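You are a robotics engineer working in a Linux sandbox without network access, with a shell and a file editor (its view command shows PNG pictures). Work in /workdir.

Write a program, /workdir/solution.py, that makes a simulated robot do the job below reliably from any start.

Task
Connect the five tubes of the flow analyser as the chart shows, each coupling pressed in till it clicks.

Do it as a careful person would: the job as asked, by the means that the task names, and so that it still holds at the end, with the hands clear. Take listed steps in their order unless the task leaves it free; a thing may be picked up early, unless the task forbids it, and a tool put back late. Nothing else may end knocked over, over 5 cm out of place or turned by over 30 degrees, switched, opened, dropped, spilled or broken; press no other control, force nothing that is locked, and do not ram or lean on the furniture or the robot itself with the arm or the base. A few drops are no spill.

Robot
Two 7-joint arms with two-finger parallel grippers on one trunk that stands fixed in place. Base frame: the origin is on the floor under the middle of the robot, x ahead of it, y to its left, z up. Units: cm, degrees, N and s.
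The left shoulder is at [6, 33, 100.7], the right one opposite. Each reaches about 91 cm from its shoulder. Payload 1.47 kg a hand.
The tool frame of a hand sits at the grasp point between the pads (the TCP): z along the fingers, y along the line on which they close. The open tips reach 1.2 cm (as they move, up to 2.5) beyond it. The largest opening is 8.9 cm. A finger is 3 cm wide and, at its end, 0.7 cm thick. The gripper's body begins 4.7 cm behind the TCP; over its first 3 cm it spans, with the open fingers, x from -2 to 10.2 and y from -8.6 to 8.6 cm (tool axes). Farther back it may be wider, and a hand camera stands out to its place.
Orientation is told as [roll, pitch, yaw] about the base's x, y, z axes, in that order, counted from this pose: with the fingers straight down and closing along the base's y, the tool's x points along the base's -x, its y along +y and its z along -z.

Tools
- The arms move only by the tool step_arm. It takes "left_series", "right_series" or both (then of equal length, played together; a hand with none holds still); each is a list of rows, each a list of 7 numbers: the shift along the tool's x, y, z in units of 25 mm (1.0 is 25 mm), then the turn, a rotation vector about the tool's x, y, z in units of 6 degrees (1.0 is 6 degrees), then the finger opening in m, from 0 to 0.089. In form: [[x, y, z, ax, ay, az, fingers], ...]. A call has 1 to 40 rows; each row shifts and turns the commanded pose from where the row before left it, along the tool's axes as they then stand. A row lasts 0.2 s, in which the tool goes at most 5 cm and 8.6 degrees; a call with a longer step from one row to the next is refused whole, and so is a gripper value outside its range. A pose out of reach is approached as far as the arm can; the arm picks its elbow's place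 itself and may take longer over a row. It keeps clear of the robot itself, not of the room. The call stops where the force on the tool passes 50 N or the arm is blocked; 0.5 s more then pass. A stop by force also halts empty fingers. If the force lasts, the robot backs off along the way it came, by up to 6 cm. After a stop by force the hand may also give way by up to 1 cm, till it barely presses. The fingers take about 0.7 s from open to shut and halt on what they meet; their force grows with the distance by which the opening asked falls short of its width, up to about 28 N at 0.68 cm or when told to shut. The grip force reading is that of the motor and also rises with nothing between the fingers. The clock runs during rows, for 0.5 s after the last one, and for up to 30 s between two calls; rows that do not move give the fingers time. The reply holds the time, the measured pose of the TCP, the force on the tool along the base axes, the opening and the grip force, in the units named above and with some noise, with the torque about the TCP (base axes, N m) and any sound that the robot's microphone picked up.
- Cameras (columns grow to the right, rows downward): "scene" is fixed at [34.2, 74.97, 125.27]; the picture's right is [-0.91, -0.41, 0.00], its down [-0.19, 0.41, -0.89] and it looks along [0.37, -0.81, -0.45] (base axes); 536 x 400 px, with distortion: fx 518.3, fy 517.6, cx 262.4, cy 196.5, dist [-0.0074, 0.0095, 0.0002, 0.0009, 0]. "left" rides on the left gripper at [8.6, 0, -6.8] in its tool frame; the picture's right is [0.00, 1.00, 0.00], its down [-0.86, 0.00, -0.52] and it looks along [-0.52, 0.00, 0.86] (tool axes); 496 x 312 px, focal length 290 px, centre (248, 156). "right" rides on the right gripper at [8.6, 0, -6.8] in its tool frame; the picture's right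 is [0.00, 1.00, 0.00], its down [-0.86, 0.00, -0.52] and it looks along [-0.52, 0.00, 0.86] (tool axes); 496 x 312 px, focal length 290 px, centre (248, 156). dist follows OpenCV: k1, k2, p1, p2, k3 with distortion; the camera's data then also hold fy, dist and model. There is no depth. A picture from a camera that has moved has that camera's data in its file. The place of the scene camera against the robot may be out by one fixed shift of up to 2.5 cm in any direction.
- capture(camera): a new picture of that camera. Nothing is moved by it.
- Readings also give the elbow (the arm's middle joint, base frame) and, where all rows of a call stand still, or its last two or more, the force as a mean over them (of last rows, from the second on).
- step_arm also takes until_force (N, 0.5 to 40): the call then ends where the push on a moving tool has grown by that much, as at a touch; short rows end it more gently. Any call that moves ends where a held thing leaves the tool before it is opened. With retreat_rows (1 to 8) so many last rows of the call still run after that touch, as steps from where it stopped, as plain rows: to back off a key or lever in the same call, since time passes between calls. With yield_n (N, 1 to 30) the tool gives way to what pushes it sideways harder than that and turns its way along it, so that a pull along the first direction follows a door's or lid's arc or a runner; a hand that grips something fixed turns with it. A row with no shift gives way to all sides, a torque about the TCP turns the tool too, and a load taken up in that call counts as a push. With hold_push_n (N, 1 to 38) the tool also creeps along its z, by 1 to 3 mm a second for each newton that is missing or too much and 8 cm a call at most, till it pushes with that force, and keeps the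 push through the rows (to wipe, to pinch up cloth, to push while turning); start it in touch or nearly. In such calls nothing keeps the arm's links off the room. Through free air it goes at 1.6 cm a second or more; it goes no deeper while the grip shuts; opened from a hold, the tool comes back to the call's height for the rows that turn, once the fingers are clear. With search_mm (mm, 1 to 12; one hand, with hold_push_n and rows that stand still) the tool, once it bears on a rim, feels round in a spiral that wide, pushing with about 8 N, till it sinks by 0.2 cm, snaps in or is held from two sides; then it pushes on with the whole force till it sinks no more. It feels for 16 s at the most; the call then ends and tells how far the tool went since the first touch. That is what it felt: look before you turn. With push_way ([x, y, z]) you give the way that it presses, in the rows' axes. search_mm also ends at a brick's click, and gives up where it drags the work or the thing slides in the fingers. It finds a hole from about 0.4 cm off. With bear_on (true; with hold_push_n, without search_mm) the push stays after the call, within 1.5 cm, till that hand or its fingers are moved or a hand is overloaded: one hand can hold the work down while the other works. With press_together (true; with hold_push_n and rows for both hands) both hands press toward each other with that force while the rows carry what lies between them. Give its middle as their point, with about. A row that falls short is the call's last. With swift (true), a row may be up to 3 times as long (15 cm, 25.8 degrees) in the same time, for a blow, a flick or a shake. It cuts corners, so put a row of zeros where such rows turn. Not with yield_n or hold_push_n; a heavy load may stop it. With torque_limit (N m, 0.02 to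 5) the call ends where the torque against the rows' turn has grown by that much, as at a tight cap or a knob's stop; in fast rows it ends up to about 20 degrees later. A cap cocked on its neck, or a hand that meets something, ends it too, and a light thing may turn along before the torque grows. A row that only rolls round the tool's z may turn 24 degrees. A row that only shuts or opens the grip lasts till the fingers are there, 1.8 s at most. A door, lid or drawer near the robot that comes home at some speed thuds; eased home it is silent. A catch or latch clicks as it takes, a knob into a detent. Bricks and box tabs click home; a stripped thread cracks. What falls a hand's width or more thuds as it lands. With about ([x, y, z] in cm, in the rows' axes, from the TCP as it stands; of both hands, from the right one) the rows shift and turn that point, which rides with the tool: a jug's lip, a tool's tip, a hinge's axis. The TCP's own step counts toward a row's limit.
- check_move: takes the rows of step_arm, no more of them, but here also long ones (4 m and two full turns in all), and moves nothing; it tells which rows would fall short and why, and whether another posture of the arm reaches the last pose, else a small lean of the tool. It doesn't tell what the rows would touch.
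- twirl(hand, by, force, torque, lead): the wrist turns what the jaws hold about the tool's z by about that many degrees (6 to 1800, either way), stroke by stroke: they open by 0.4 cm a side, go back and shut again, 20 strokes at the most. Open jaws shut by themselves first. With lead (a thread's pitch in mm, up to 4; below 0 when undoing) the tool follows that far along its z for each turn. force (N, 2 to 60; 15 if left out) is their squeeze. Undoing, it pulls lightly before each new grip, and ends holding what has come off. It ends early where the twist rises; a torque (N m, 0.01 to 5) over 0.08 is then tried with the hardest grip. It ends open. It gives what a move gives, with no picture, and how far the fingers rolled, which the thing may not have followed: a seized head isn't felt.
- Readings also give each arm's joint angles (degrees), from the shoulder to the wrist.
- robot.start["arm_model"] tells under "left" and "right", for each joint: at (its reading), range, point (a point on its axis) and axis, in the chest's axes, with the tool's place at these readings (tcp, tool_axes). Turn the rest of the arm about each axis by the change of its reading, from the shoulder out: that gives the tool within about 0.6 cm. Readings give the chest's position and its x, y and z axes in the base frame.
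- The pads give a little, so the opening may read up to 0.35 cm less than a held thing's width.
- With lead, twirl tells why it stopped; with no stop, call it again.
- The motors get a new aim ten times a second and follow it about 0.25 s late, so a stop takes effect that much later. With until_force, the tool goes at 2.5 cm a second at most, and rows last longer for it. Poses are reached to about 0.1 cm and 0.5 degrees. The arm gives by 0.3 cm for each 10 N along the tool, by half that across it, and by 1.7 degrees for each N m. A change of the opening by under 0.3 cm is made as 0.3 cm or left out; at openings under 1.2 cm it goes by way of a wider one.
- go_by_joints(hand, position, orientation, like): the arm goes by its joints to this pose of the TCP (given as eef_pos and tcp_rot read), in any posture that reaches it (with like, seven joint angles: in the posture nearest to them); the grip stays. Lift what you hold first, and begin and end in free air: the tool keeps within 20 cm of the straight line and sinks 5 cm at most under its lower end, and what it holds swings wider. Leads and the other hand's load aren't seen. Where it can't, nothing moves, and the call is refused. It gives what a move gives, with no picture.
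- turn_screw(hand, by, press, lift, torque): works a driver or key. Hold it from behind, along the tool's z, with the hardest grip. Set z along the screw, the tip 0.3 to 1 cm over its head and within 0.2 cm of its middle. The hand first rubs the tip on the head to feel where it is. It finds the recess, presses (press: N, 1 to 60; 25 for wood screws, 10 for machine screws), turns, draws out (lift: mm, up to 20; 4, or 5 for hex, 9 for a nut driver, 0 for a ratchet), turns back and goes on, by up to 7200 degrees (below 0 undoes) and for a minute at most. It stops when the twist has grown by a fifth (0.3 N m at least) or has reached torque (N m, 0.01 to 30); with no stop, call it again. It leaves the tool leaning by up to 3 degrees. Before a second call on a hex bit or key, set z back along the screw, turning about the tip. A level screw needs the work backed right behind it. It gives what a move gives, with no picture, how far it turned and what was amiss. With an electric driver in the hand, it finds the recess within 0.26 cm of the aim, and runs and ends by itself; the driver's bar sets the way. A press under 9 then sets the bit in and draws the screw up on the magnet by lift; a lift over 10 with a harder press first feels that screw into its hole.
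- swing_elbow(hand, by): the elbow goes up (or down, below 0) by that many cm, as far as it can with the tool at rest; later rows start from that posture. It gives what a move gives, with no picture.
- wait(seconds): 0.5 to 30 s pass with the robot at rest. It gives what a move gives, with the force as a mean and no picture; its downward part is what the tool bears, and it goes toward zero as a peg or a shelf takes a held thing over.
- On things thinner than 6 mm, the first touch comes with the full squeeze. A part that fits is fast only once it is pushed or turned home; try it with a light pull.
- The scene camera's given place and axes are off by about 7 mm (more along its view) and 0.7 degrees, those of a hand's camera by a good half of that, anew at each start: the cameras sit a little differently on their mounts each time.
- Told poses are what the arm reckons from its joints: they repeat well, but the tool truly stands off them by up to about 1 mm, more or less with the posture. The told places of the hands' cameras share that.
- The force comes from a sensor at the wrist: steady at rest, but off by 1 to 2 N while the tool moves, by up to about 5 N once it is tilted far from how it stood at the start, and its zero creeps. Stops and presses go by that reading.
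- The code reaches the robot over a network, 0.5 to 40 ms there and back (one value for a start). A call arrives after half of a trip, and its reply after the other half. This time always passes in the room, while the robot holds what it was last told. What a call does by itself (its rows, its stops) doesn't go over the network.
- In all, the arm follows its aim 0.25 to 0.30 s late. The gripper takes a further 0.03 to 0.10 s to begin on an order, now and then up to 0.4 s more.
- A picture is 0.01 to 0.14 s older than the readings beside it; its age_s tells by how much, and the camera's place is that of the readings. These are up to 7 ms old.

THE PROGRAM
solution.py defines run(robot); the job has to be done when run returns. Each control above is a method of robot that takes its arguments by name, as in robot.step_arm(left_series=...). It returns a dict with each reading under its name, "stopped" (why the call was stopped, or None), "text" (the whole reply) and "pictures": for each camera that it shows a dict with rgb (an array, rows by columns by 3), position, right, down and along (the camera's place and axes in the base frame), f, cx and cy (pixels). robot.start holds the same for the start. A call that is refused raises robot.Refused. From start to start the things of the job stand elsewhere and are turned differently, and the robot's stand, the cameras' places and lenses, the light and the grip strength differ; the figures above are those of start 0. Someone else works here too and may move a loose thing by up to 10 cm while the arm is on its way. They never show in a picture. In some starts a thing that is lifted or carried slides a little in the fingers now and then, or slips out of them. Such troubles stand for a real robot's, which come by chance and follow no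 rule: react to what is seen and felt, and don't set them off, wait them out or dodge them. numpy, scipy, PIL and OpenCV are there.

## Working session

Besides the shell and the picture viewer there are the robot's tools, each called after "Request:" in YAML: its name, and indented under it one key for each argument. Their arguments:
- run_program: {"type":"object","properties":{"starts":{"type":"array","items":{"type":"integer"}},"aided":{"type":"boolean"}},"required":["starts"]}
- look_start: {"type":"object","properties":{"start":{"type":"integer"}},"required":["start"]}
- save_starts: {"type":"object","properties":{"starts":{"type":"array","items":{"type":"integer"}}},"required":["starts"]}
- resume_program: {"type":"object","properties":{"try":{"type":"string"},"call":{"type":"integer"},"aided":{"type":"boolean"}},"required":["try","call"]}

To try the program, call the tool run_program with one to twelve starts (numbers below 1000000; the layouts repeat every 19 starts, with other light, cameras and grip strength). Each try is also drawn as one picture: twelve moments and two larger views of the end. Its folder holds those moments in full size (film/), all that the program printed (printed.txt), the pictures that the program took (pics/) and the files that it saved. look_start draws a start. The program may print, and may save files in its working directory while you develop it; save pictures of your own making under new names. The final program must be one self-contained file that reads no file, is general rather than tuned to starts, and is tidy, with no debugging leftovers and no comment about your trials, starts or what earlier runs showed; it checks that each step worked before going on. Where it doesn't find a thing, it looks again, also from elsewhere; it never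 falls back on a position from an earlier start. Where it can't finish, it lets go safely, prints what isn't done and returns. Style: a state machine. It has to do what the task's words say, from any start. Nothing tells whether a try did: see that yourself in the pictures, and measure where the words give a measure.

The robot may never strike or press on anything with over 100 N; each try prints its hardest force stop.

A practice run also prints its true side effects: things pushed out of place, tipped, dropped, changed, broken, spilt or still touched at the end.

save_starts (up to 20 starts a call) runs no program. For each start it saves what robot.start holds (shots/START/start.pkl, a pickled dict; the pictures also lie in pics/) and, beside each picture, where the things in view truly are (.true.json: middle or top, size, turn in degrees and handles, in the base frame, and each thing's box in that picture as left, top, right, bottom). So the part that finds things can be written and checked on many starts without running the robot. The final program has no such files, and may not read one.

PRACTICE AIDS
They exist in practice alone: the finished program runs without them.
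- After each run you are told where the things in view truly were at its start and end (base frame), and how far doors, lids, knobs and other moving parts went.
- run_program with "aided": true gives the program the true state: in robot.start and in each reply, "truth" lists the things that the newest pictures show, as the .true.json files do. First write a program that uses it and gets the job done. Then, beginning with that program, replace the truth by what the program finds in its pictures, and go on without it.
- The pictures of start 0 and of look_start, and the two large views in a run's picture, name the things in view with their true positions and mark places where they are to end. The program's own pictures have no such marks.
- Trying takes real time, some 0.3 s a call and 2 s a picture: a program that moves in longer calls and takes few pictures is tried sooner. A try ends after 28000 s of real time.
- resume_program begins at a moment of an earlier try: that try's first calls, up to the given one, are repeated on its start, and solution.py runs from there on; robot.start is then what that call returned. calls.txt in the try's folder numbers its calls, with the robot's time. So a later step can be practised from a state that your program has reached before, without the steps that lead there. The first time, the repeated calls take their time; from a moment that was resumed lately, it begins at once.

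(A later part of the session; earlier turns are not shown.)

```bash
cd /workdir && cat src/20_arm.py src/50_tubes.py
```

```text
# ---------------------------------------------------------------- the arms and the room

def hand_balls(opening):
    """Balls (x, y, z, radius in the tool frame) that fill a hand with this opening."""
    pad, knuckle = opening / 2, 3.9 + 0.45 * opening
    balls = [(9.2, 0, -8.3, 1.9), (6.4, 0, -10.3, 1.3), (-4.0, 0, -10.2, 2.4),
             (0, 0, -16, 4.0), (0, 0, -20, 4.0), (0, 0, -25.5, 4.4)]
    for s in (-1, 1):
        balls += [(0, s * 2.8, -7.3, 2.7), (0, s * 1.8, -12, 3.8), (0, s * knuckle, -4.5, 1.4),
                  (0, s * (pad + knuckle + 0.7) / 2, -2.9, 1.4)]
        for x in (-1, 1):
            balls += [(1.2 * x, s * (pad + 0.33), FINGER_TIP - 0.33, 0.33),
                      (0.9 * x, s * (pad + 0.65), 0.7, 0.65), (0.9 * x, s * (pad + 0.7), -0.9, 0.7)]
    return np.array(balls, float)


def string_of_balls(a, b, radius):
    return np.insert(np.linspace(a, b, 2 + int(norm(b - a) / 2)), 3, radius, axis=1)


def place_balls(balls, pos, frame):
    return pos[..., None, :] + balls[:, :3] @ np.swapaxes(frame, -1, -2)


class Arm:
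    """Kinematics and bulk of one arm, for many postures at a time."""

    LINK_RADII = np.array([6.0, 5.5, 5.5, 5.2, 5.2, 5.0, 5.0, 5.0, 5.0, 4.5, 4.5, 4.8])

    def __init__(self, model, chest, chest_axes):
        base = np.array(chest_axes, float).T
        self.at = np.radians(model["at"])
        self.low, self.high = np.radians(model["range"]).T
        self.point = np.array(model["point"]) @ base.T + chest
        self.axis = unit(np.array(model["axis"]) @ base.T)
        self.skew = np.array([np.cross(np.eye(3), a) for a in self.axis])
        self.tcp = base @ model["tcp"] + chest
        self.frame = Rotation.from_matrix(base @ np.array(model["tool_axes"]).T).as_matrix()
        self.shoulder = self.point[0]
        self.mirror = np.sign(self.axis[0, 2])
        self.roll_sense = np.sign(self.axis[6] @ self.frame[:, 2])

    def forward(self, q):
        """Tool positions, tool frames, and a point and the direction of each joint's axis."""
        n = len(q)
        turn, shift = np.tile(np.eye(3), (n, 1, 1)), np.zeros((n, 3))
        points, axes = np.empty((n, 7, 3)), np.empty((n, 7, 3))
        sin, cos = np.sin(q - self.at)[..., None, None], np.cos(q - self.at)[..., None, None]
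        for i, skew in enumerate(self.skew):
            points[:, i], axes[:, i] = turn @ self.point[i] + shift, turn @ self.axis[i]
            turn = turn @ (np.eye(3) + sin[:, i] * skew + (1 - cos[:, i]) * (skew @ skew))
            shift = points[:, i] - turn @ self.point[i]
        return turn @ self.tcp + shift, turn @ self.frame, points, axes

    def inverse(self, pos, frame, q, steps, swivel=None):
        """Postures near q that reach the poses, and which of them do. The third joint is drawn to swivel."""
        for k in range(steps + 1):
            at, turned, points, axes = self.forward(q)
            error = np.hstack([pos - at, 20 * turn_between(turned, frame)])
            size = norm(error)
            if k == steps:
                return q, size < 0.2
            columns = np.concatenate([np.cross(axes, at[:, None] - points), 20 * axes], axis=2)
            jacobian = columns.transpose(0, 2, 1)
            drift = np.zeros_like(q)
            if swivel is not None and k < steps - 5:
                drift[:, 2] = 0.3 * (swivel - q[:, 2])
            wanted = error[..., None] - jacobian @ drift[..., None]
            damped = jacobian @ columns + (0.1 + size)[:, None, None] * np.eye(6)
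            change = drift + (columns @ np.linalg.solve(damped, wanted))[..., 0]
            change *= np.minimum(1, 0.4 / (np.abs(change).max(axis=1, keepdims=True) + 1e-9))
            q = np.clip(q + change, self.low, self.high)

    def postures(self, pos, frame, swivels=(-55, -25, 0, 30)):
        """Elbow-up postures that reach the poses, and for each the index of its pose."""
        index = np.repeat(np.arange(len(pos)), len(swivels))
        swivel = np.tile(np.radians(swivels), len(pos))
        pos, frame = pos[index], frame[index]
        q = np.tile(np.radians([0.0, 20, 0, 100, 0, 60, 0]), (len(pos), 1))
        q[:, 0] = bearing(pos - 25 * frame[:, :, 2] - self.shoulder) * self.mirror - 0.7 * swivel
        q[:, 2] = swivel
        _, turned, _, axes = self.forward(q)
        x = (tipping(frame[:, :, 2], turned[:, :, 2]) @ frame)[:, :, 0]
        q[:, 6] = np.arctan2((np.cross(turned[:, :, 0], x) * axes[:, 6]).sum(1), (turned[:, :, 0] * x).sum(1))
        q, reached = self.inverse(pos, frame, np.clip(q, self.low, self.high), 32, swivel)
        return q[reached], index[reached]

    def follow(self, q, goal, count, roll=0.0):
        """The postures that straight moves from the postures q to the goals pass through, and which moves are made."""
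        start, way, made = self.forward(q)[:2], [], np.ones(len(q), bool)
        for share in np.arange(1, count + 1) / count:
            after, reached = self.inverse(*between(start, goal, share, roll), q, 4)
            made &= reached & (np.abs(after - q).max(axis=1) < 0.8)
            q = after
            way.append(q)
        return np.stack(way, axis=1), made

    def rolls_to(self, q, frames):
        """The rolls about the tool's z that lead from the postures q to these frames within the last joint's range."""
        now = self.forward(q)[1]
        x = (tipping(now[:, :, 2], frames[..., 2]) @ now)[:, :, 0]
        twist = np.arctan2(-(x * frames[..., 1]).sum(-1), (x * frames[..., 0]).sum(-1))
        return self.roll_sense * (wrap(q[:, 6] + self.roll_sense * twist) - q[:, 6])

    @staticmethod
    def plain(q):
        """Whether each posture is one that a move by the joints is sure to end in: no bent-back wrist, no folded elbow."""
        return (q[..., 5] > np.radians(-15)) & (q[..., 3] < np.radians(146))

    def plainer(self, q):
        """For each posture, the first plain one that the arm comes to as it tips its fingers down."""
        way, _ = self.follow(q, tipped_down(self.forward(q)[:2], 0.3), 6)
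        way = np.concatenate([q[:, None], way], axis=1)
        steady = np.cumsum(np.abs(np.diff(way, axis=1, prepend=way[:, :1])).max(axis=2) > 0.8, axis=1) == 0
        return way[np.arange(len(q)), (self.plain(way) & steady).argmax(axis=1)]

    def awkwardness(self, pos, frame):
        """A rough cost for each tool pose, from where it puts the wrist and how it bends it."""
        fingers = frame[:, :, 2]
        wrist = pos - norm(self.tcp - self.point[5]) * fingers - self.shoulder
        outward = (unit(wrist * [1, 1, 0]) * fingers).sum(-1)
        cost = np.interp(norm(wrist), [28, 38, 57, 65], [12, 0, 0, 12]) + np.interp(fingers[:, 2], [-0.2, 0.3, 1], [0, 2, 8])
        across = -np.sign(self.shoulder[1]) * bearing(wrist)
        return cost + np.interp(outward - fingers[:, 2], [-0.5, 0.6], [10, 0]) + np.interp(across, [0.6, 1.2], [0, 10])

    def strain(self, q):
        """A cost for postures that are near a joint's limit or nearly stretched."""
        room = np.minimum(q - self.low, self.high - q)
        return (np.maximum(0, 1 - room / np.radians([25, 25, 25, 75, 25, 25, 25])) ** 2).sum(-1)

    def balls(self, q, opening):
        """Centres and radii of balls that fill the arm and its hand."""
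        pos, frame, points, axes = self.forward(q)
        shoulder, elbow, wrist = points[:, 0], points[:, 3], points[:, 4]
        out, upper, hinge, fore, flank = (self.mirror * s * axes[:, i] for i, s in zip(range(1, 6), (-1, 1, -1, 1, -1)))
        crook = wrist - 34.25 * fore
        links = [shoulder + 10 * upper - 8 * out, shoulder + 19 * upper, elbow, elbow + 5 * hinge, elbow + 10 * hinge,
                 (elbow + crook) / 2 + 10 * hinge + 5 * fore, crook + 10 * fore + 8 * hinge, crook + 11 * fore,
                 crook + 19 * fore, wrist - 8 * fore + 5 * flank, wrist + 8 * flank, wrist]
        hand = hand_balls(opening)
        centres = np.concatenate([np.stack(links, axis=1), place_balls(hand, pos, frame)], axis=1)
        return centres, np.concatenate([self.LINK_RADII, hand[:, 3]])


class Room:
    """The things that the arms keep clear of, as named boxes."""

    def __init__(self):
        self.boxes = {}

    def put(self, name, low, high, origin=np.zeros(3), axes=np.eye(3)):
        low, high = np.array(low, float), np.array(high, float)
        self.boxes[name] = (origin + axes @ (low + high) / 2, axes, (high - low) / 2)

    def distances(self, points, names=None):
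        """The signed distance of each point from each box, along a new last axis."""
        out = []
        for name in names or self.boxes:
            centre, axes, half = self.boxes[name]
            beyond = np.abs((points - centre) @ axes) - half
            out.append(norm(np.maximum(beyond, 0)) + np.minimum(beyond.max(axis=-1), 0))
        return np.stack(out, axis=-1)

    def hides(self, name, eye, points):
        """Whether this box stands between the eye and each point."""
        centre, axes, half = self.boxes[name]
        start, way = (eye - centre) @ axes, (points - eye) @ axes + 1e-9
        near, far = (-half - start) / way, (half - start) / way
        enters, leaves = np.minimum(near, far).max(axis=-1), np.maximum(near, far).min(axis=-1)
        return (enters < leaves) & (enters < 1) & (leaves > 0)

    def gaps(self, centres, radii, names=None):
        return (self.distances(centres, names) - radii[:, None]).min(axis=-2)


def gap_between(balls, others):
    (a, ra), (b, rb) = balls, others
    squares = (a * a).sum(-1)[..., None] + (b * b).sum(-1)[..., None, :] - 2 * a @ np.swapaxes(b, -1, -2)
    return (np.sqrt(np.maximum(squares, 0)) - ra[:, None] - rb).min(axis=(-1, -2), initial=99)


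# ---------------------------------------------------------------- tubes

def votes(view, colour, points, room):
    """For each point: up to 1 if the view shows the colour's middle line there, -1 if it shows none, 0 if it can't."""
    _, middle, covered = view.ridges(colour)
    pixels, _ = view.project(points)
    shown = view.shows(pixels)
    vote = np.zeros(shown.shape)
    vote[shown] = 2 * view.sample(middle, pixels[shown]) - 1
    against = vote < 0
    excused = view.sample(covered, pixels[against]) > 0.3
    for name in ("case", "left rail", "right rail", "pump", "heater and cell"):
        excused |= room.hides(name, view.eye, points[against])
    vote[against] *= np.where(excused, 0.05, 1)
    return vote


def triangulate(views, colour, room, low, high):
    """Points between two levels at which the views agree on this colour, how thick it is there, and how sure."""
    found = [np.zeros((0, 5))]
    for view in views:
        pixels = np.argwhere(view.masks[colour] & (view.ridges(colour)[1] > 0.88))[:, ::-1]
        _, depth = view.project(view.on_level(pixels, low))
        _, keep = np.unique(np.round(pixels * depth[:, None] / view.focal / 0.25), axis=0, return_index=True)
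        pixels = pixels[keep]
        if not len(pixels):
            continue
        levels = np.arange(low, min(high, view.eye[2] - 5), 0.14)
        points = view.on_level(pixels[:, None], levels)
        score = -0.02 * (levels - low) - 3.0 * (room.distances(points, ["case", "left rail", "right rail"]).min(-1) < -0.1)
        for other in views:
            if norm(other.eye - view.eye) > 3:
                score += votes(other, colour, points, room)
        best = score.argmax(axis=1)
        points, score = points[np.arange(len(best)), best], score.max(axis=1)
        points, score = points[score > 0.5], score[score > 0.5]
        radii = []
        for other in views:
            at, depth = other.project(points)
            radius = (other.sample(other.ridges(colour)[0], at) - 0.5) * depth / other.focal
            radii.append(np.where(other.shows(at) & (radius > 0), radius, 0))
        found.append(np.column_stack([points, np.sort(radii, axis=0)[-2], score]))
    found = np.vstack(found)
    found = found[room.distances(found[:, :3], ["chart"])[:, 0] > 0.9]
    return found[:, :3], found[:, 3], found[:, 4]


def groups(points, link):
    """A label for each point, the same for points that steps no longer than link join."""
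    return connected_components(sparse.csr_matrix(norm(points[:, None] - points) < link), directed=False)[1]


class Tube:
    """One tube as some views show it: points along it, points of its couplings, and how they hang together."""

    def __init__(self, views, colour, room, low, high):
        self.colour = colour
        points, radii, score = triangulate(views, colour, room, low, high)
        sure = score > min(1.2, 0.7 * (len(views) - 1) - 0.1)
        points, thick = points[sure], radii[sure] > 0.5
        self.bodies = [body for body in self.clusters(self.thinned(points[thick]), 0.8) if len(body) >= 4][:2]
        self.body_points = np.vstack([np.zeros((0, 3)), *self.bodies])
        points = self.thinned(points)
        if self.bodies and len(points):
            points = points[cKDTree(self.body_points).query(points)[0] > 0.95]
        self.points = np.vstack([np.zeros((0, 3)), *(part for part in self.clusters(points, 0.8) if len(part) >= 4)])
        self.apart = norm(self.points[:, None] - self.points)
        self.along = self.apart
        if len(self.points):
            bridges = minimum_spanning_tree(self.apart).toarray()
            self.along = dijkstra(np.maximum(bridges * (bridges < 6), self.apart * (self.apart < 0.75)), directed=False)

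    @staticmethod
    def thinned(points):
        """The points that aren't strays, each drawn to the middle of its neighbours, about 0.3 cm apart."""
        near = norm(points[:, None] - points) < 0.5
        count = near.sum(axis=1)
        points = ((near @ points) / np.maximum(count, 1)[:, None])[count >= 3]
        return points[np.unique(np.round(points / 0.3), axis=0, return_index=True)[1]]

    @staticmethod
    def clusters(points, link):
        if not len(points):
            return []
        labels = groups(points, link)
        return sorted((points[labels == k] for k in set(labels)), key=len, reverse=True)

    def root(self, body):
        """The index of the point at which the tube leaves this coupling."""
        near = self.apart < 1.3
        lopsided = norm(near @ self.points / near.sum(axis=1)[:, None] - self.points)
        return np.argmin(np.abs(norm(self.points - body.mean(axis=0)) - SPIGOT_REACH) - 3 * lopsided)

    def tangent(self, index):
        """The tube's direction at this point, and how far it strays from a straight line there."""
        near = self.points[self.apart[index] < 1.4]
        if len(near) < 6:
            return UP, np.inf
        _, spread, axes = np.linalg.svd(near - near.mean(axis=0), full_matrices=False)
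        return axes[0], norm(spread[1:]) / np.sqrt(len(near))

    def balls(self):
        return np.vstack([np.insert(self.points, 3, TUBE_RADIUS, axis=1), np.insert(self.body_points, 3, 0.6, axis=1)])

    def farthest(self, index):
        """The point that lies farthest along the tube from this one."""
        return self.points[np.argmax(np.where(np.isfinite(self.along[index]), self.along[index], self.apart[index]))]

    def passes(self, port):
        """Whether the tube lies on this port or close by it."""
        return (segment_distance(self.balls()[:, :3], port, port + 3 * UP) < 1.6).any()

    def covers(self, other):
        """The places at which this tube lies on the other one."""
        mine, theirs = self.balls()[:, :3], other.balls()[:, :3]
        offset = mine[:, None] - theirs
        close = norm(offset[..., :2]) < 0.6
        crossing = np.flatnonzero(close.any(axis=1))
        if not len(crossing):
            return []
        labels = groups(mine[crossing], 1.2)
        places = [crossing[labels == k] for k in set(labels)]
        return [mine[at].mean(axis=0) for at in places if np.median(offset[at][close[at]][:, 2]) > 0]


class Pinch:
    """A way to take a tube between the finger tips."""

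    OPENING = 1.7

    def __init__(self, tube, index, point, pose, cost, from_end, toward_end):
        self.tube, self.index, self.point, self.pose, self.cost, self.from_end = tube, index, point, pose, cost, from_end
        self.in_tool = (point - pose[0]) @ pose[1]
        self.near_side = 1.0 if toward_end @ pose[1][:, 0] > 0 else -1.0

    @property
    def shallow(self):
        """Whether the finger tips only just reach past the tube, so that they have to feel for the ground."""
        return self.in_tool[2] > FINGER_TIP - 0.5

    def offset(self, view):
        """How far to the side of its known place the view shows the tube, or None if it doesn't show it there."""
        shifts = np.linspace(-1.2, 1.2, 49)
        near = self.tube.points[self.tube.apart[self.index] < 2]
        pixels, _ = view.project(near + shifts[:, None, None] * self.pose[1][:, 1])
        score = view.sample(view.ridges(self.tube.colour)[1], pixels).mean(axis=1) - 0.1 * np.abs(shifts)
        return shifts[score.argmax()] * self.pose[1][:, 1] if score.max() > 0.4 else None


def pinch_frames(tangent):
    """Tool frames whose fingers close across this tangent, and a cost for each."""
    level = unit(tangent * [1, 1, 0])
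    slope = np.arctan2(tangent[2], norm(tangent[:2]))
    frames, costs = [], []
    for side, yaw, pitch, roll in itertools.product((1, -1), (0, -0.45, 0.45), (0, -0.25, 0.25, -0.55, 0.55),
                                                    (0, -0.16, 0.16, -0.45, 0.45)):
        frames.append((side, yaw, pitch, roll))
        costs.append(2.5 * abs(yaw) + 1.5 * abs(roll) + 0.8 * abs(pitch) + 1.5 * (pitch + side * slope) ** 2)
    side, yaw, pitch, roll = np.array(frames).T
    upright = frame_from(-UP, heading(bearing(level) + yaw) * side[:, None])
    return upright @ rotation(np.outer(roll, [1, 0, 0])) @ rotation(np.outer(pitch, [0, 1, 0])), np.array(costs)


def pinches(tube, ends, clutter, room):
    """The pinches on this tube that the hand has room for, the best first: near a free end, and with nothing else in them.

    ends are the tube's free couplings; clutter holds the points and radii of all other loose things.
    """
    roots = [tube.root(body) for body in ends]
    from_end = tube.along[roots].min(axis=0) + 0.3 if roots else np.full(len(tube.points), 12.0)
    balls = hand_balls(Pinch.OPENING)
    found, taken = [], []
    for index in np.argsort(np.abs(from_end - 4.8)):
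        tangent, stray = tube.tangent(index)
        if from_end[index] < 3.5 or stray > 0.3 or abs(tangent[2]) > 0.85 or (tube.apart[index, taken] < 0.9).any():
            continue
        taken.append(index)
        point = tube.points[index].copy()
        above_ground = room.distances(point, GROUNDS).min()
        flat = above_ground < 0.45 and room.distances(point - 0.5 * UP, GROUNDS).min() < 0
        if flat:
            point[2] += TUBE_RADIUS - above_ground
        frames, cost = pinch_frames(tangent)
        depths = np.array([0.9, 0.7, 0.55, 0.4, 0.28, 0.17])
        lowest = -np.sign(np.round(frames[:, 2, 0], 2))[:, None] * frames[:, :, 0] * (above_ground < 1)
        pos = point - 1.1 * lowest[:, None] + (depths[:, None] - FINGER_TIP) * frames[:, None, :, 2]
        gaps = room.gaps(place_balls(balls, pos, frames[:, None]), balls[:, 3])
        fits = (gaps > [-0.12 if name == "table" or flat and name in GROUNDS else 0.3 for name in room.boxes]).all(axis=2)
        deepest = fits.argmax(axis=1)
        pos, gaps = pos[np.arange(len(pos)), deepest], gaps[np.arange(len(pos)), deepest]

        own = np.vstack([np.insert(tube.points[tube.along[index] > 2.6], 3, TUBE_RADIUS, axis=1),
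                         np.insert(tube.body_points, 3, BODY_RADIUS, axis=1), clutter])
        own = own[norm(own[:, :3] - point) < 9]
        local = np.einsum("fpi,fij->fpj", own[:, :3] - pos[:, None], frames)
        outer = Pinch.OPENING / 2 + np.interp(local[..., 2], [-2, 1.3, 1.4], [2.4, 1.3, 0.65])
        outside = np.max([np.abs(local[..., 0]) - 1.5, np.abs(local[..., 1]) - outer, local[..., 2] - FINGER_TIP], axis=0)
        crowding = (outside - own[:, 3]).min(axis=1, initial=1.0)

        cost += 8 * np.maximum(0, 0.5 - crowding) + 4 * stray + 1.2 * (0.9 - depths[deepest])
        cost += 2 * np.maximum(0, 1 - np.delete(gaps, list(room.boxes).index("table"), axis=1).min(axis=1))
        cost += np.interp(from_end[index], [3.5, 4.2, 5.5, 9, 12, 30], [1, 0, 0, 2.5, 5, 6])
        behind = tube.points[np.argmin(np.where(tube.apart[index] < 1.5, from_end, np.inf))] - tube.points[index]
        found += [Pinch(tube, index, point, (pos[k], frames[k]), cost[k], from_end[index], behind)
                  for k in np.flatnonzero(fits.any(axis=1) & (crowding > -0.5))]
    return sorted(found, key=lambda pinch: pinch.cost)
```

```bash
cd /workdir && cat dev.py off.py t_hand.py t_ori.py t_fit.py dbg.sh
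```

```text
# ======== DEV ========
import pickle as _pk, time as _time, sys as _sys, os as _os, traceback as _tb, builtins as _bi, copy as _copy, io as _io
np.set_printoptions(precision=2, suppress=True, linewidth=200)
_out = [None]
def print(*a):
    if _out[0] is None: _out[0] = open('debug.txt', 'w')
    _bi.print(*a, file=_out[0], flush=True)
class _Log:
    def __init__(self, robot, n=0):
        self.r = robot; self.start = robot.start; self.Refused = robot.Refused; self.n = n; self.t0 = _time.time()
        self.f = open('log.pkl', 'wb'); _pk.dump(('start', {}, robot.start), self.f); self.t = robot.start.get('t', 0); self.truth = None
    def __getattr__(self, name):
        fn = getattr(self.r, name)
        def call(**kw):
            self.n += 1
            try:
                rep = fn(**kw)
            except self.Refused as e:
                _pk.dump((name, kw, 'REFUSED ' + str(e)), self.f); self.f.flush()
                print('   [%d] %s REFUSED %s' % (self.n, name, str(e)[:100])); raise
            _pk.dump((name, kw, rep), self.f); self.f.flush()
            self.t = rep.get('t', self.t); self.truth = rep.get('truth', self.truth)
            if name == 'go_by_joints':
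                d = np.array(rep[kw['hand'] + '_joint angles']) - kw['like']
                if np.abs(d).max() > 12: print('   [%d] posture off' % self.n, d.round())
            if rep.get('stopped') or rep.get('heard') or 'out of reach' in rep.get('text', ''):
                print('   [%d] t%.0f %s stopped=%s heard=%s %s' % (self.n, self.t, name, str(rep.get('stopped'))[11:90], rep.get('heard'), 'OUT OF REACH' if 'out of reach' in rep.get('text', '') else ''), rep.get('right the tool went', ''), *[l for l in rep.get('text', '').split('\n') if 'first touch' in l])
            return rep
        return call
class _P(_pk.Pickler):
    def persistent_id(self, o):
        if isinstance(o, _Log): return 'robot'
        if isinstance(o, type) and globals().get(o.__name__) is o: return 'cls:' + o.__name__
        if isinstance(o, View): return ('view', o.n)
class _U(_pk.Unpickler):
    def persistent_load(self, p):
        if p == 'robot': return self.robot
        if isinstance(p, tuple): return p
        return globals()[p[4:]]
_look = Rig.look
def _look2(self, hand):
    v = _look(self, hand); v.n = self.robot.n; v.truth = self.robot.truth; return v
Rig.look = _look2
def _true(job, c):
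    T = [t for t in (job.rig.robot.truth or []) if t['name'] == job_colour(job) + ' coupling']
    if not T: return ''
    t = min(T, key=lambda t: norm(np.array(t['centre']) - c[0]))
    mid = np.array(t['centre']) - 0.3 * c[1][:, 0] - 0.62 * c[1][:, 2]
    return 'err %s tilt %.0f/%s yaw %.0f/%s' % ((c[0] - mid) @ c[1], np.degrees(np.arccos(-c[1][2, 2])), t.get('tilt'), np.degrees(bearing(c[1][:, 1])) % 180, t.get('yaw'))
def job_colour(job): return (job.load or job.hold).colour
_fit = fit_body
def fit_body(views, colour, guess, spread):
    c, s = _fit(views, colour, guess, spread)
    if spread[0] < 1: print('     fit', s, 'moved', (c[0] - guess[0]) @ guess[1], np.degrees(turn_between(guess[1], c[1]) @ guess[1]).round(), 'pin', np.array([pin_evidence(v, colour, c) for v in views]))
    return c, s
_close = Job.close_on
def _close2(self, hand, p):
    print('     pinch', p.tube.colour, hand, 'at', self.analyser.to_local(p.point), 'cost %.1f from_end %.1f side %d tilt %.0f' % (p.cost, p.from_end, p.near_side, np.degrees(np.arccos(-p.pose[1][2, 2]))), p.in_tool)
    try: _close(self, hand, p)
    finally: print('     closed w', self.rig.width(hand), 'off', (self.rig.pose(hand)[0] - p.pose[0]) @ p.pose[1])
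Job.close_on = _close2
_pres = Job.presentation
def _pres2(self):
    r = _pres(self)
    print('     presentation', r[0], *(() if r[0] == np.inf else ('roll %.0f' % np.degrees(r[2]), 'fingers', r[1][1][:, 2], 'to', self.analyser.to_local(r[3][0]), 'pin', r[3][1][:, 2])))
    return r
Job.presentation = _pres2
def _run(self, state=None):
    state = state or self.find_analyser; log = self.rig.robot; f = open('states.pkl', 'wb'); t0 = _time.time()
    while state:
        b = _io.BytesIO(); _P(b).dump(self); _pk.dump((log.n, state.__name__, b.getvalue()), f); f.flush()
        print('== %s [%d] t%.0f real%.0f' % (state.__name__, log.n, log.t, _time.time() - t0))
        name = state.__name__
        if name == _STOP or log.t > _TMAX: break
        try:
            before = self.coupling
            state = state()
            if name == 'inspect':
                if before is not None: print('     vs predicted', self.coupling[0] - before[0], np.degrees(turn_between(before[1], self.coupling[1])).round(), 'views', len(self.views))
                tool = self.rig.pose(self.hold.hand); c = self.coupling
                print('     at', self.analyser.to_local(c[0]), 'pin', c[1][:, 2], 'spigot', c[1][:, 0], 'vs hang', c[0] - self.hold.hanging(tool, self.hold.ends[0]), 'len %.1f' % self.hold.ends[0][1], _true(self, c), 'pin', np.array([pin_evidence(v, self.hold.colour, c) for v in self.views]))
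            if name in ('take', 'plug') and self.load:
                print('     port', self.load.port + 1, self.load.hand, 'in hand', self.load.middle, 'slant %.0f' % np.degrees(np.arctan2(-self.load.frame[0, 2], self.load.frame[2, 2])), 'w', self.rig.width(self.load.hand), 'at', self.analyser.to_local(self.load.coupling(self.rig.pose(self.load.hand))[0]) - PORTS[self.load.port])
            if name == 'survey': print('     seated', sorted(k + 1 for k in self.seated), {c: (len(t.points), len(t.bodies)) for c, t in self.tubes.items()})
        except Setback as setback:
            print('SETBACK', setback); _bi.print('t%.0f' % log.t, setback); self.setbacks += 1; state = self.recover
            if self.setbacks > _SETBACKS: break
    _bi.print('seated', len(self.seated), 'setbacks', self.setbacks, 't', round(log.t))
def run(robot):
    try:
        if _RESUME:
            import base64, zlib
            n, name, blob = _pk.loads(zlib.decompress(base64.b64decode(_RESUME))); log = _Log(robot, n)
            u = _U(_io.BytesIO(blob)); u.robot = log; job = u.load(); job.views = []
            if 'left_eef_pos' in robot.start: job.rig.state = robot.start
            _run(job, getattr(job, name))
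        else: _run(Job(_Log(robot)))
    except Exception:
        print(_tb.format_exc()); _bi.print(_tb.format_exc()[-600:])
import pickle,glob,numpy as np,cv2,sys,importlib,types
from tools import grid
def build(parts=None):
    src=''.join(open(f).read() for f in sorted(glob.glob('/workdir/src/*.py')))
    m=types.ModuleType('S'); open('/tmp/S.py','w').write(src); exec(compile(src,'/tmp/S.py','exec'),m.__dict__); sys.modules['S']=m; return m
def readlog(d):
    out=[]
    with open(d+'/log.pkl','rb') as f:
        while True:
            try: out.append(pickle.load(f))
            except Exception: break
    return out
def rundir(s): return sorted(glob.glob('/workdir/runs/*_start%d'%s))[-1]
def shots(d):
    """list of (hand, picture, state, truth)"""
    L=readlog(d); st=L[0][2]; out=[]
    for name,kw,rep in L[1:]:
        if isinstance(rep,str): continue
        if name=='capture': out.append((kw['camera'],rep['pictures'][kw['camera']],st,rep.get('truth')))
        elif 'left_eef_pos' in rep: st=rep
    return L[0][2],out
SURVEY={s-38:sorted(glob.glob('/workdir/runs/01[345]_start%d'%s))[0] for s in range(38,57)}
def views_of(S,d):
    st,sh=shots(d); cams={h:S.Camera(h) for h in S.HANDS}; V=[]
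    for h,p,s,t in sh:
        v=S.View(p,cams[h],(np.array(s[h+'_eef_pos']),S.frame_from_angles(s[h+'_tcp_rot'])),s[h+'_gripper_width']); v.truth=t; v.raw=p['rgb']; v.state=s; V.append(v)
    return st,V
def calibrated(S,k):
    st,V=views_of(S,SURVEY[k]); m,t,mounts=pickle.load(open('/workdir/v/cal.pkl','rb'))[k]
    for v in V: v.camera.mount=mounts[v.camera.hand]; v.settle()
    return st,V,S.Analyser(m,t)
def ortho(v,A,u0,u1,v0,v1,w,ppc,ticks=0):
    U,W=np.meshgrid(np.arange(u1,u0,-1/ppc),np.arange(v1,v0,-1/ppc),indexing='ij')
    px=v.project(A.to_base(np.stack([U,W,np.full_like(U,w)],-1)))[0].astype(np.float32)
    im=cv2.remap((np.clip(v.rgb,0,1)*255).astype(np.uint8)[...,::-1].copy(),px,None,cv2.INTER_CUBIC)
    if ticks:
        for u in np.arange(np.ceil(u0/ticks)*ticks,u1,ticks):
            r=int((u1-u)*ppc); cv2.line(im,(0,r),(8,r),(0,255,255),1); cv2.putText(im,'%g'%u,(9,r+4),0,0.35,(0,255,255),1)
        for u in np.arange(np.ceil(v0/ticks)*ticks,v1,ticks):
            r=int((v1-u)*ppc); cv2.line(im,(r,0),(r,8),(0,255,255),1); cv2.putText(im,'%g'%u,(r-8,19),0,0.35,(0,255,255),1)
    return im
BGR=dict(zip(("red","orange","yellow","green","blue"),[(0,0,255),(0,140,255),(0,230,230),(0,220,0),(255,120,0)]))
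def room_of(S,V,A):
    R=S.Room(); A.furnish(R)
    c=S.read_chart(V[3]) or S.read_chart(V[8]) or (None,A.to_base([30,0,7.5]),0)
    S.put_chart(R,c[1],c[2]); return R
class Plan:
    """top view with a side view below"""
    def __init__(s,A,S,v0=-50,v1=48,ppc=10,u0=-17,u1=30,h=14):
        s.A,s.v1,s.ppc,s.u1,s.u0,s.h=A,v1,ppc,u1,u0,h; s.im=np.full((int((u1-u0+h)*ppc),int((v1-v0)*ppc),3),30,np.uint8)
        for n,(lo,hi) in S.FIXTURES.items():
            cv2.rectangle(s.im,s.top(lo),s.top(hi),(90,90,90),1)
            if n not in('table','wall'): cv2.rectangle(s.im,s.side(lo),s.side(hi),(70,70,70),1)
    def top(s,l): return int((s.v1-l[1])*s.ppc),int((s.u1-l[0])*s.ppc)
    def side(s,l): return int((s.v1-l[1])*s.ppc),int((s.u1-s.u0+s.h-6-l[2])*s.ppc)
    def dots(s,P,col,r=1,th=-1):
        for l in s.A.to_local(np.reshape(P,(-1,3))):
            cv2.circle(s.im,s.top(l),r,col,th); cv2.circle(s.im,s.side(l),r,col,th)
    def line(s,P,col,th=1):
        L=s.A.to_local(np.reshape(P,(-1,3)))
        for f in (s.top,s.side): cv2.polylines(s.im,[np.array([f(l) for l in L],np.int32)],False,col,th)
import io,os
np.set_printoptions(suppress=True,linewidth=200,precision=2)
class Run:
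    """a dev run: log, job states, views by call number"""
    def __init__(s,S,name):
        s.S=S; s.d=sorted(glob.glob('/workdir/runs/%s*'%name))[0]; s.L=readlog(s.d); s.states=[]
        with open(s.d+'/states.pkl','rb') as f:
            while True:
                try: s.states.append(pickle.load(f))
                except Exception: break
        s.off=s.states[0][0]
    def state_at(s,n):
        return next(r for _,_,r in s.L[n-s.off::-1] if not isinstance(r,str) and 'left_eef_pos' in r)
    def view(s,n,job):
        _,kw,rep=s.L[n-s.off]; h=kw['camera']; st=s.state_at(n); S=s.S
        v=S.View(rep['pictures'][h],job.rig.cameras[h],(np.array(st[h+'_eef_pos']),S.frame_from_angles(st[h+'_tcp_rot'])),st[h+'_gripper_width']); v.n=n; v.truth=rep.get('truth'); v.raw=rep['pictures'][h]['rgb']; return v
    def job(s,n,k=0):
        e=[x for x in s.states if x[0]>=n][k]; S=s.S
        class U(pickle.Unpickler):
            def persistent_load(u,p): return None if p=='robot' else p if isinstance(p,tuple) else getattr(S,p[4:])
        j=U(io.BytesIO(e[2])).load(); j.state_name=e[1]; j.n=e[0]
        j.views=[s.view(v[1],j) for v in j.views if v[1]>s.off]
        return j
    def views(s,a,b,job): return [s.view(n,job) for n in range(a,b+1) if n-s.off<len(s.L) and s.L[n-s.off][0]=='capture']
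def bgr(v): return (np.clip(v.rgb,0,1)*255).astype(np.uint8)[...,::-1].copy()
def crop(S,v,colour,at,cs=(),half=45,z=3,mask=True):
    c=v.project(np.array(at,float))[0]; M=np.array([[z,0,z*(half-c[0])],[0,z,z*(half-c[1])]]); size=(2*half*z,)*2
    im=cv2.warpAffine(bgr(v),M,size,flags=cv2.INTER_CUBIC)
    if mask:
        m=cv2.warpAffine(v.edges(colour).astype(np.float32),M,size,borderValue=9)<0
        cv2.drawContours(im,cv2.findContours(m.astype(np.uint8),cv2.RETR_LIST,cv2.CHAIN_APPROX_NONE)[0],-1,(255,0,255),1)
    P=lambda p:tuple(((v.project(p)[0]-c+half)*z).astype(int))
    for m,f in cs:
        for p,w in zip(*S.outline(m,f[:,2],v.eye)):
            if w>.5: cv2.circle(im,P(p),1,(255,255,0),-1)
        cv2.line(im,P(m+1.5*f[:,2]),P(m+2.75*f[:,2]),(0,255,0),1); cv2.line(im,P(m+.75*f[:,0]),P(m+2*f[:,0]),(255,255,255),1)
    return im
from off import *
S=build(); ims=[]; lab=[]
for name in sys.argv[1:]:
    R=Run(S,name)
    for n in range(1,len(R.L)):
        nm,kw,rep=R.L[n]
        if nm!='capture': continue
        st=R.state_at(n+R.off); h=kw['camera']
        if not 1.3<st[h+'_gripper_width']<1.65: continue
        k=max(i for i,x in enumerate(R.states) if x[0]<n+R.off); j=R.job(R.states[k][0],[x[1] for x in R.states if x[0]>=R.states[k][0]].index(R.states[k][1])); v=R.view(n+R.off,j)
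        col=(j.load or j.hold).colour; c=j.load.coupling(v.tool) if j.load else j.coupling
        ims.append(crop(S,v,col,v.tool[0]+2.2*v.tool[1][:,2],[c],half=60,z=2)); lab.append('%s %d %.0f'%(name[-2:],n,np.degrees(np.arccos(c[1][:,2]@v.tool[1][:,2]))))
print(len(ims)); grid(ims[:24],'v/a.png',6,1,labels=lab)
from off import *
S=build(); ims=[]; lab=[]
for name,ns in (('017_start0',(150,277)),('017_start41',(76,168,185,280,285))):
    R=Run(S,name)
    for n in ns:
        i=max(k for k,x in enumerate(R.states) if x[0]==n); j=R.job(R.states[i+1][0]); V=R.views(n+1,R.states[i+1][0],j); col=j.hold.colour; c=j.coupling
        for v in (V+[V[-1]]*5)[:min(5,len(V))]: ims.append(crop(S,v,col,c[0],[c],half=45,z=3)); lab.append('%s %d'%(name[-2:],v.n))
print(len(ims)); grid(ims,'v/a.png',6,0.85,labels=lab)
from off import *
import time
S=build(); ims=[]; lab=[]
def true(v,col,c):
    T=[t for w in v for t in (w.truth or []) if t['name']==col+' coupling']
    if not T: return ''
    t=min(T,key=lambda t:S.norm(np.array(t['centre'])-c[0])); mid=np.array(t['centre'])-0.3*c[1][:,0]-0.62*c[1][:,2]
    return 'err %s tilt %.0f/%s yaw %+.0f'%((c[0]-mid)@c[1],np.degrees(np.arccos(-c[1][2,2])),t.get('tilt'),(np.degrees(S.bearing(c[1][:,1]))-t['yaw']+90)%180-90)
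for name in sys.argv[1:]:
    R=Run(S,name)
    for i,(n,st,_) in enumerate(R.states[:-1]):
        if st!='inspect': continue
        j=R.job(n,[x[1] for x in R.states if x[0]>=n].index('inspect')); V=R.views(n+1,R.states[i+1][0],j); col=j.hold.colour
        if len(V)<2: continue
        g=j.hold.hanging(j.rig.pose(j.hold.hand),j.hold.ends[0]) if j.coupling is None else j.coupling[0]; t=time.time()
        F=S.find_couplings(V,col,g-[10,10,8],g+[10,10,12])
        print(name[-3:],n,col,len(V),'%.1fs'%(time.time()-t))
        for c,k in F: print('    ',k,c[0]-g,true(V,col,c),np.array([S.pin_evidence(v,col,c) for v in V]))
        if F:
            c=min(F,key=lambda f:S.norm(f[0][0]-g))[0]
            for v in V[-3:]: ims.append(crop(S,v,col,c[0],[c],half=36,z=3,mask=False)); lab.append('%s %d'%(name[-2:],v.n))
grid(ims,'v/a.png',9,0.9,labels=lab)
#!/bin/bash
# dbg.sh RUN [from] [to] : compact debug output
grep -v -E "^ +fit|^== (calib|read_ch|find_an|present|let_go)" runs/$1/debug.txt | sed 's/step_arm stopped=//; s/the force on the tool changed by as much as was asked; *[a-z]* *[a-z]*//; s/heard=None//; s/ real[0-9]*//; s/it sank and bears again, or is held from two sides; the com*//; s/the [a-z]* tool went since the first touch/went/; s/  */ /g; s/\[ /[/g' | cut -c1-190 | awk '/^==/{printf "\n%s",$0;next}{printf " |%s",$0}' | sed 's/^== //' | sed -n "${2:-1},${3:-999}p"
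```

```bash
cd /workdir && python3 t_hand.py 017_start0 017_start39 017_start41 && cat tools.py | head -40; nproc; free -g
```

```text
19
import cv2, numpy as np
def up(path,out,s=3,box=None):
    im=cv2.imread(path)
    if box: im=im[box[1]:box[3],box[0]:box[2]]
    cv2.imwrite(out,cv2.resize(im,None,fx=s,fy=s,interpolation=cv2.INTER_CUBIC))
def grid(paths,out,cols=3,s=1,labels=None):
    ims=[cv2.imread(p) if isinstance(p,str) else p for p in paths]
    h=max(i.shape[0] for i in ims); w=max(i.shape[1] for i in ims)
    rows=(len(ims)+cols-1)//cols
    G=np.zeros((rows*h,cols*w,3),np.uint8)
    for k,i in enumerate(ims):
        i=i.copy()
        if labels: cv2.putText(i,str(labels[k]),(3,14),0,0.5,(0,255,255),1)
        G[k//cols*h:k//cols*h+i.shape[0],k%cols*w:k%cols*w+i.shape[1]]=i
    if s!=1: G=cv2.resize(G,None,fx=s,fy=s,interpolation=cv2.INTER_CUBIC if s>1 else cv2.INTER_AREA)
    cv2.imwrite(out,G)
import pickle, json
def load(p):
    d=pickle.load(open(p,'rb')); pic=list(d['pictures'].values())[0]
    return d,pic
def camR(pic): return np.column_stack([pic['right'],pic['down'],pic['along']])
def proj(pic,P):
    q=(np.asarray(P,float)-pic['position'])@camR(pic)
    return q[...,:2]/q[...,2:]*pic['f']+[pic['cx'],pic['cy']]
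def onz(pic,uv,z):
    d=camR(pic)@np.array([(uv[0]-pic['cx'])/pic['f'],(uv[1]-pic['cy'])/pic['f'],1])
    return pic['position']+d*(z-pic['position'][2])/d[2]
def ortho(pic,x0,x1,y0,y1,z,ppc):
    X,Y=np.meshgrid(np.arange(x1,x0,-1/ppc),np.arange(y1,y0,-1/ppc),indexing='ij')
    uv=proj(pic,np.stack([X,Y,np.full_like(X,z)],-1)).astype(np.float32)
    return cv2.remap(pic['rgb'][...,::-1].copy(),uv[...,0],uv[...,1],cv2.INTER_CUBIC)
def gridlines(im,x1,y1,ppc,step=1):
    im=im.copy()
    for k in range(0,int(im.shape[0]/ppc/step)+1):
        r=int(k*step*ppc); cv2.line(im,(0,r),(8,r),(0,255,255),1); cv2.putText(im,'%g'%(x1-k*step),(8,r+4),0,0.35,(0,255,255),1)
    for k in range(0,int(im.shape[1]/ppc/step)+1):
        r=int(k*step*ppc); cv2.line(im,(r,0),(r,8),(0,255,255),1); cv2.putText(im,'%g'%(y1-k*step),(r-6,18),0,0.35,(0,255,255),1)
    return im
2
               total        used        free      shared  buff/cache   available
Mem:               3           0           3           0           0           3
Swap:              0           0           0
```

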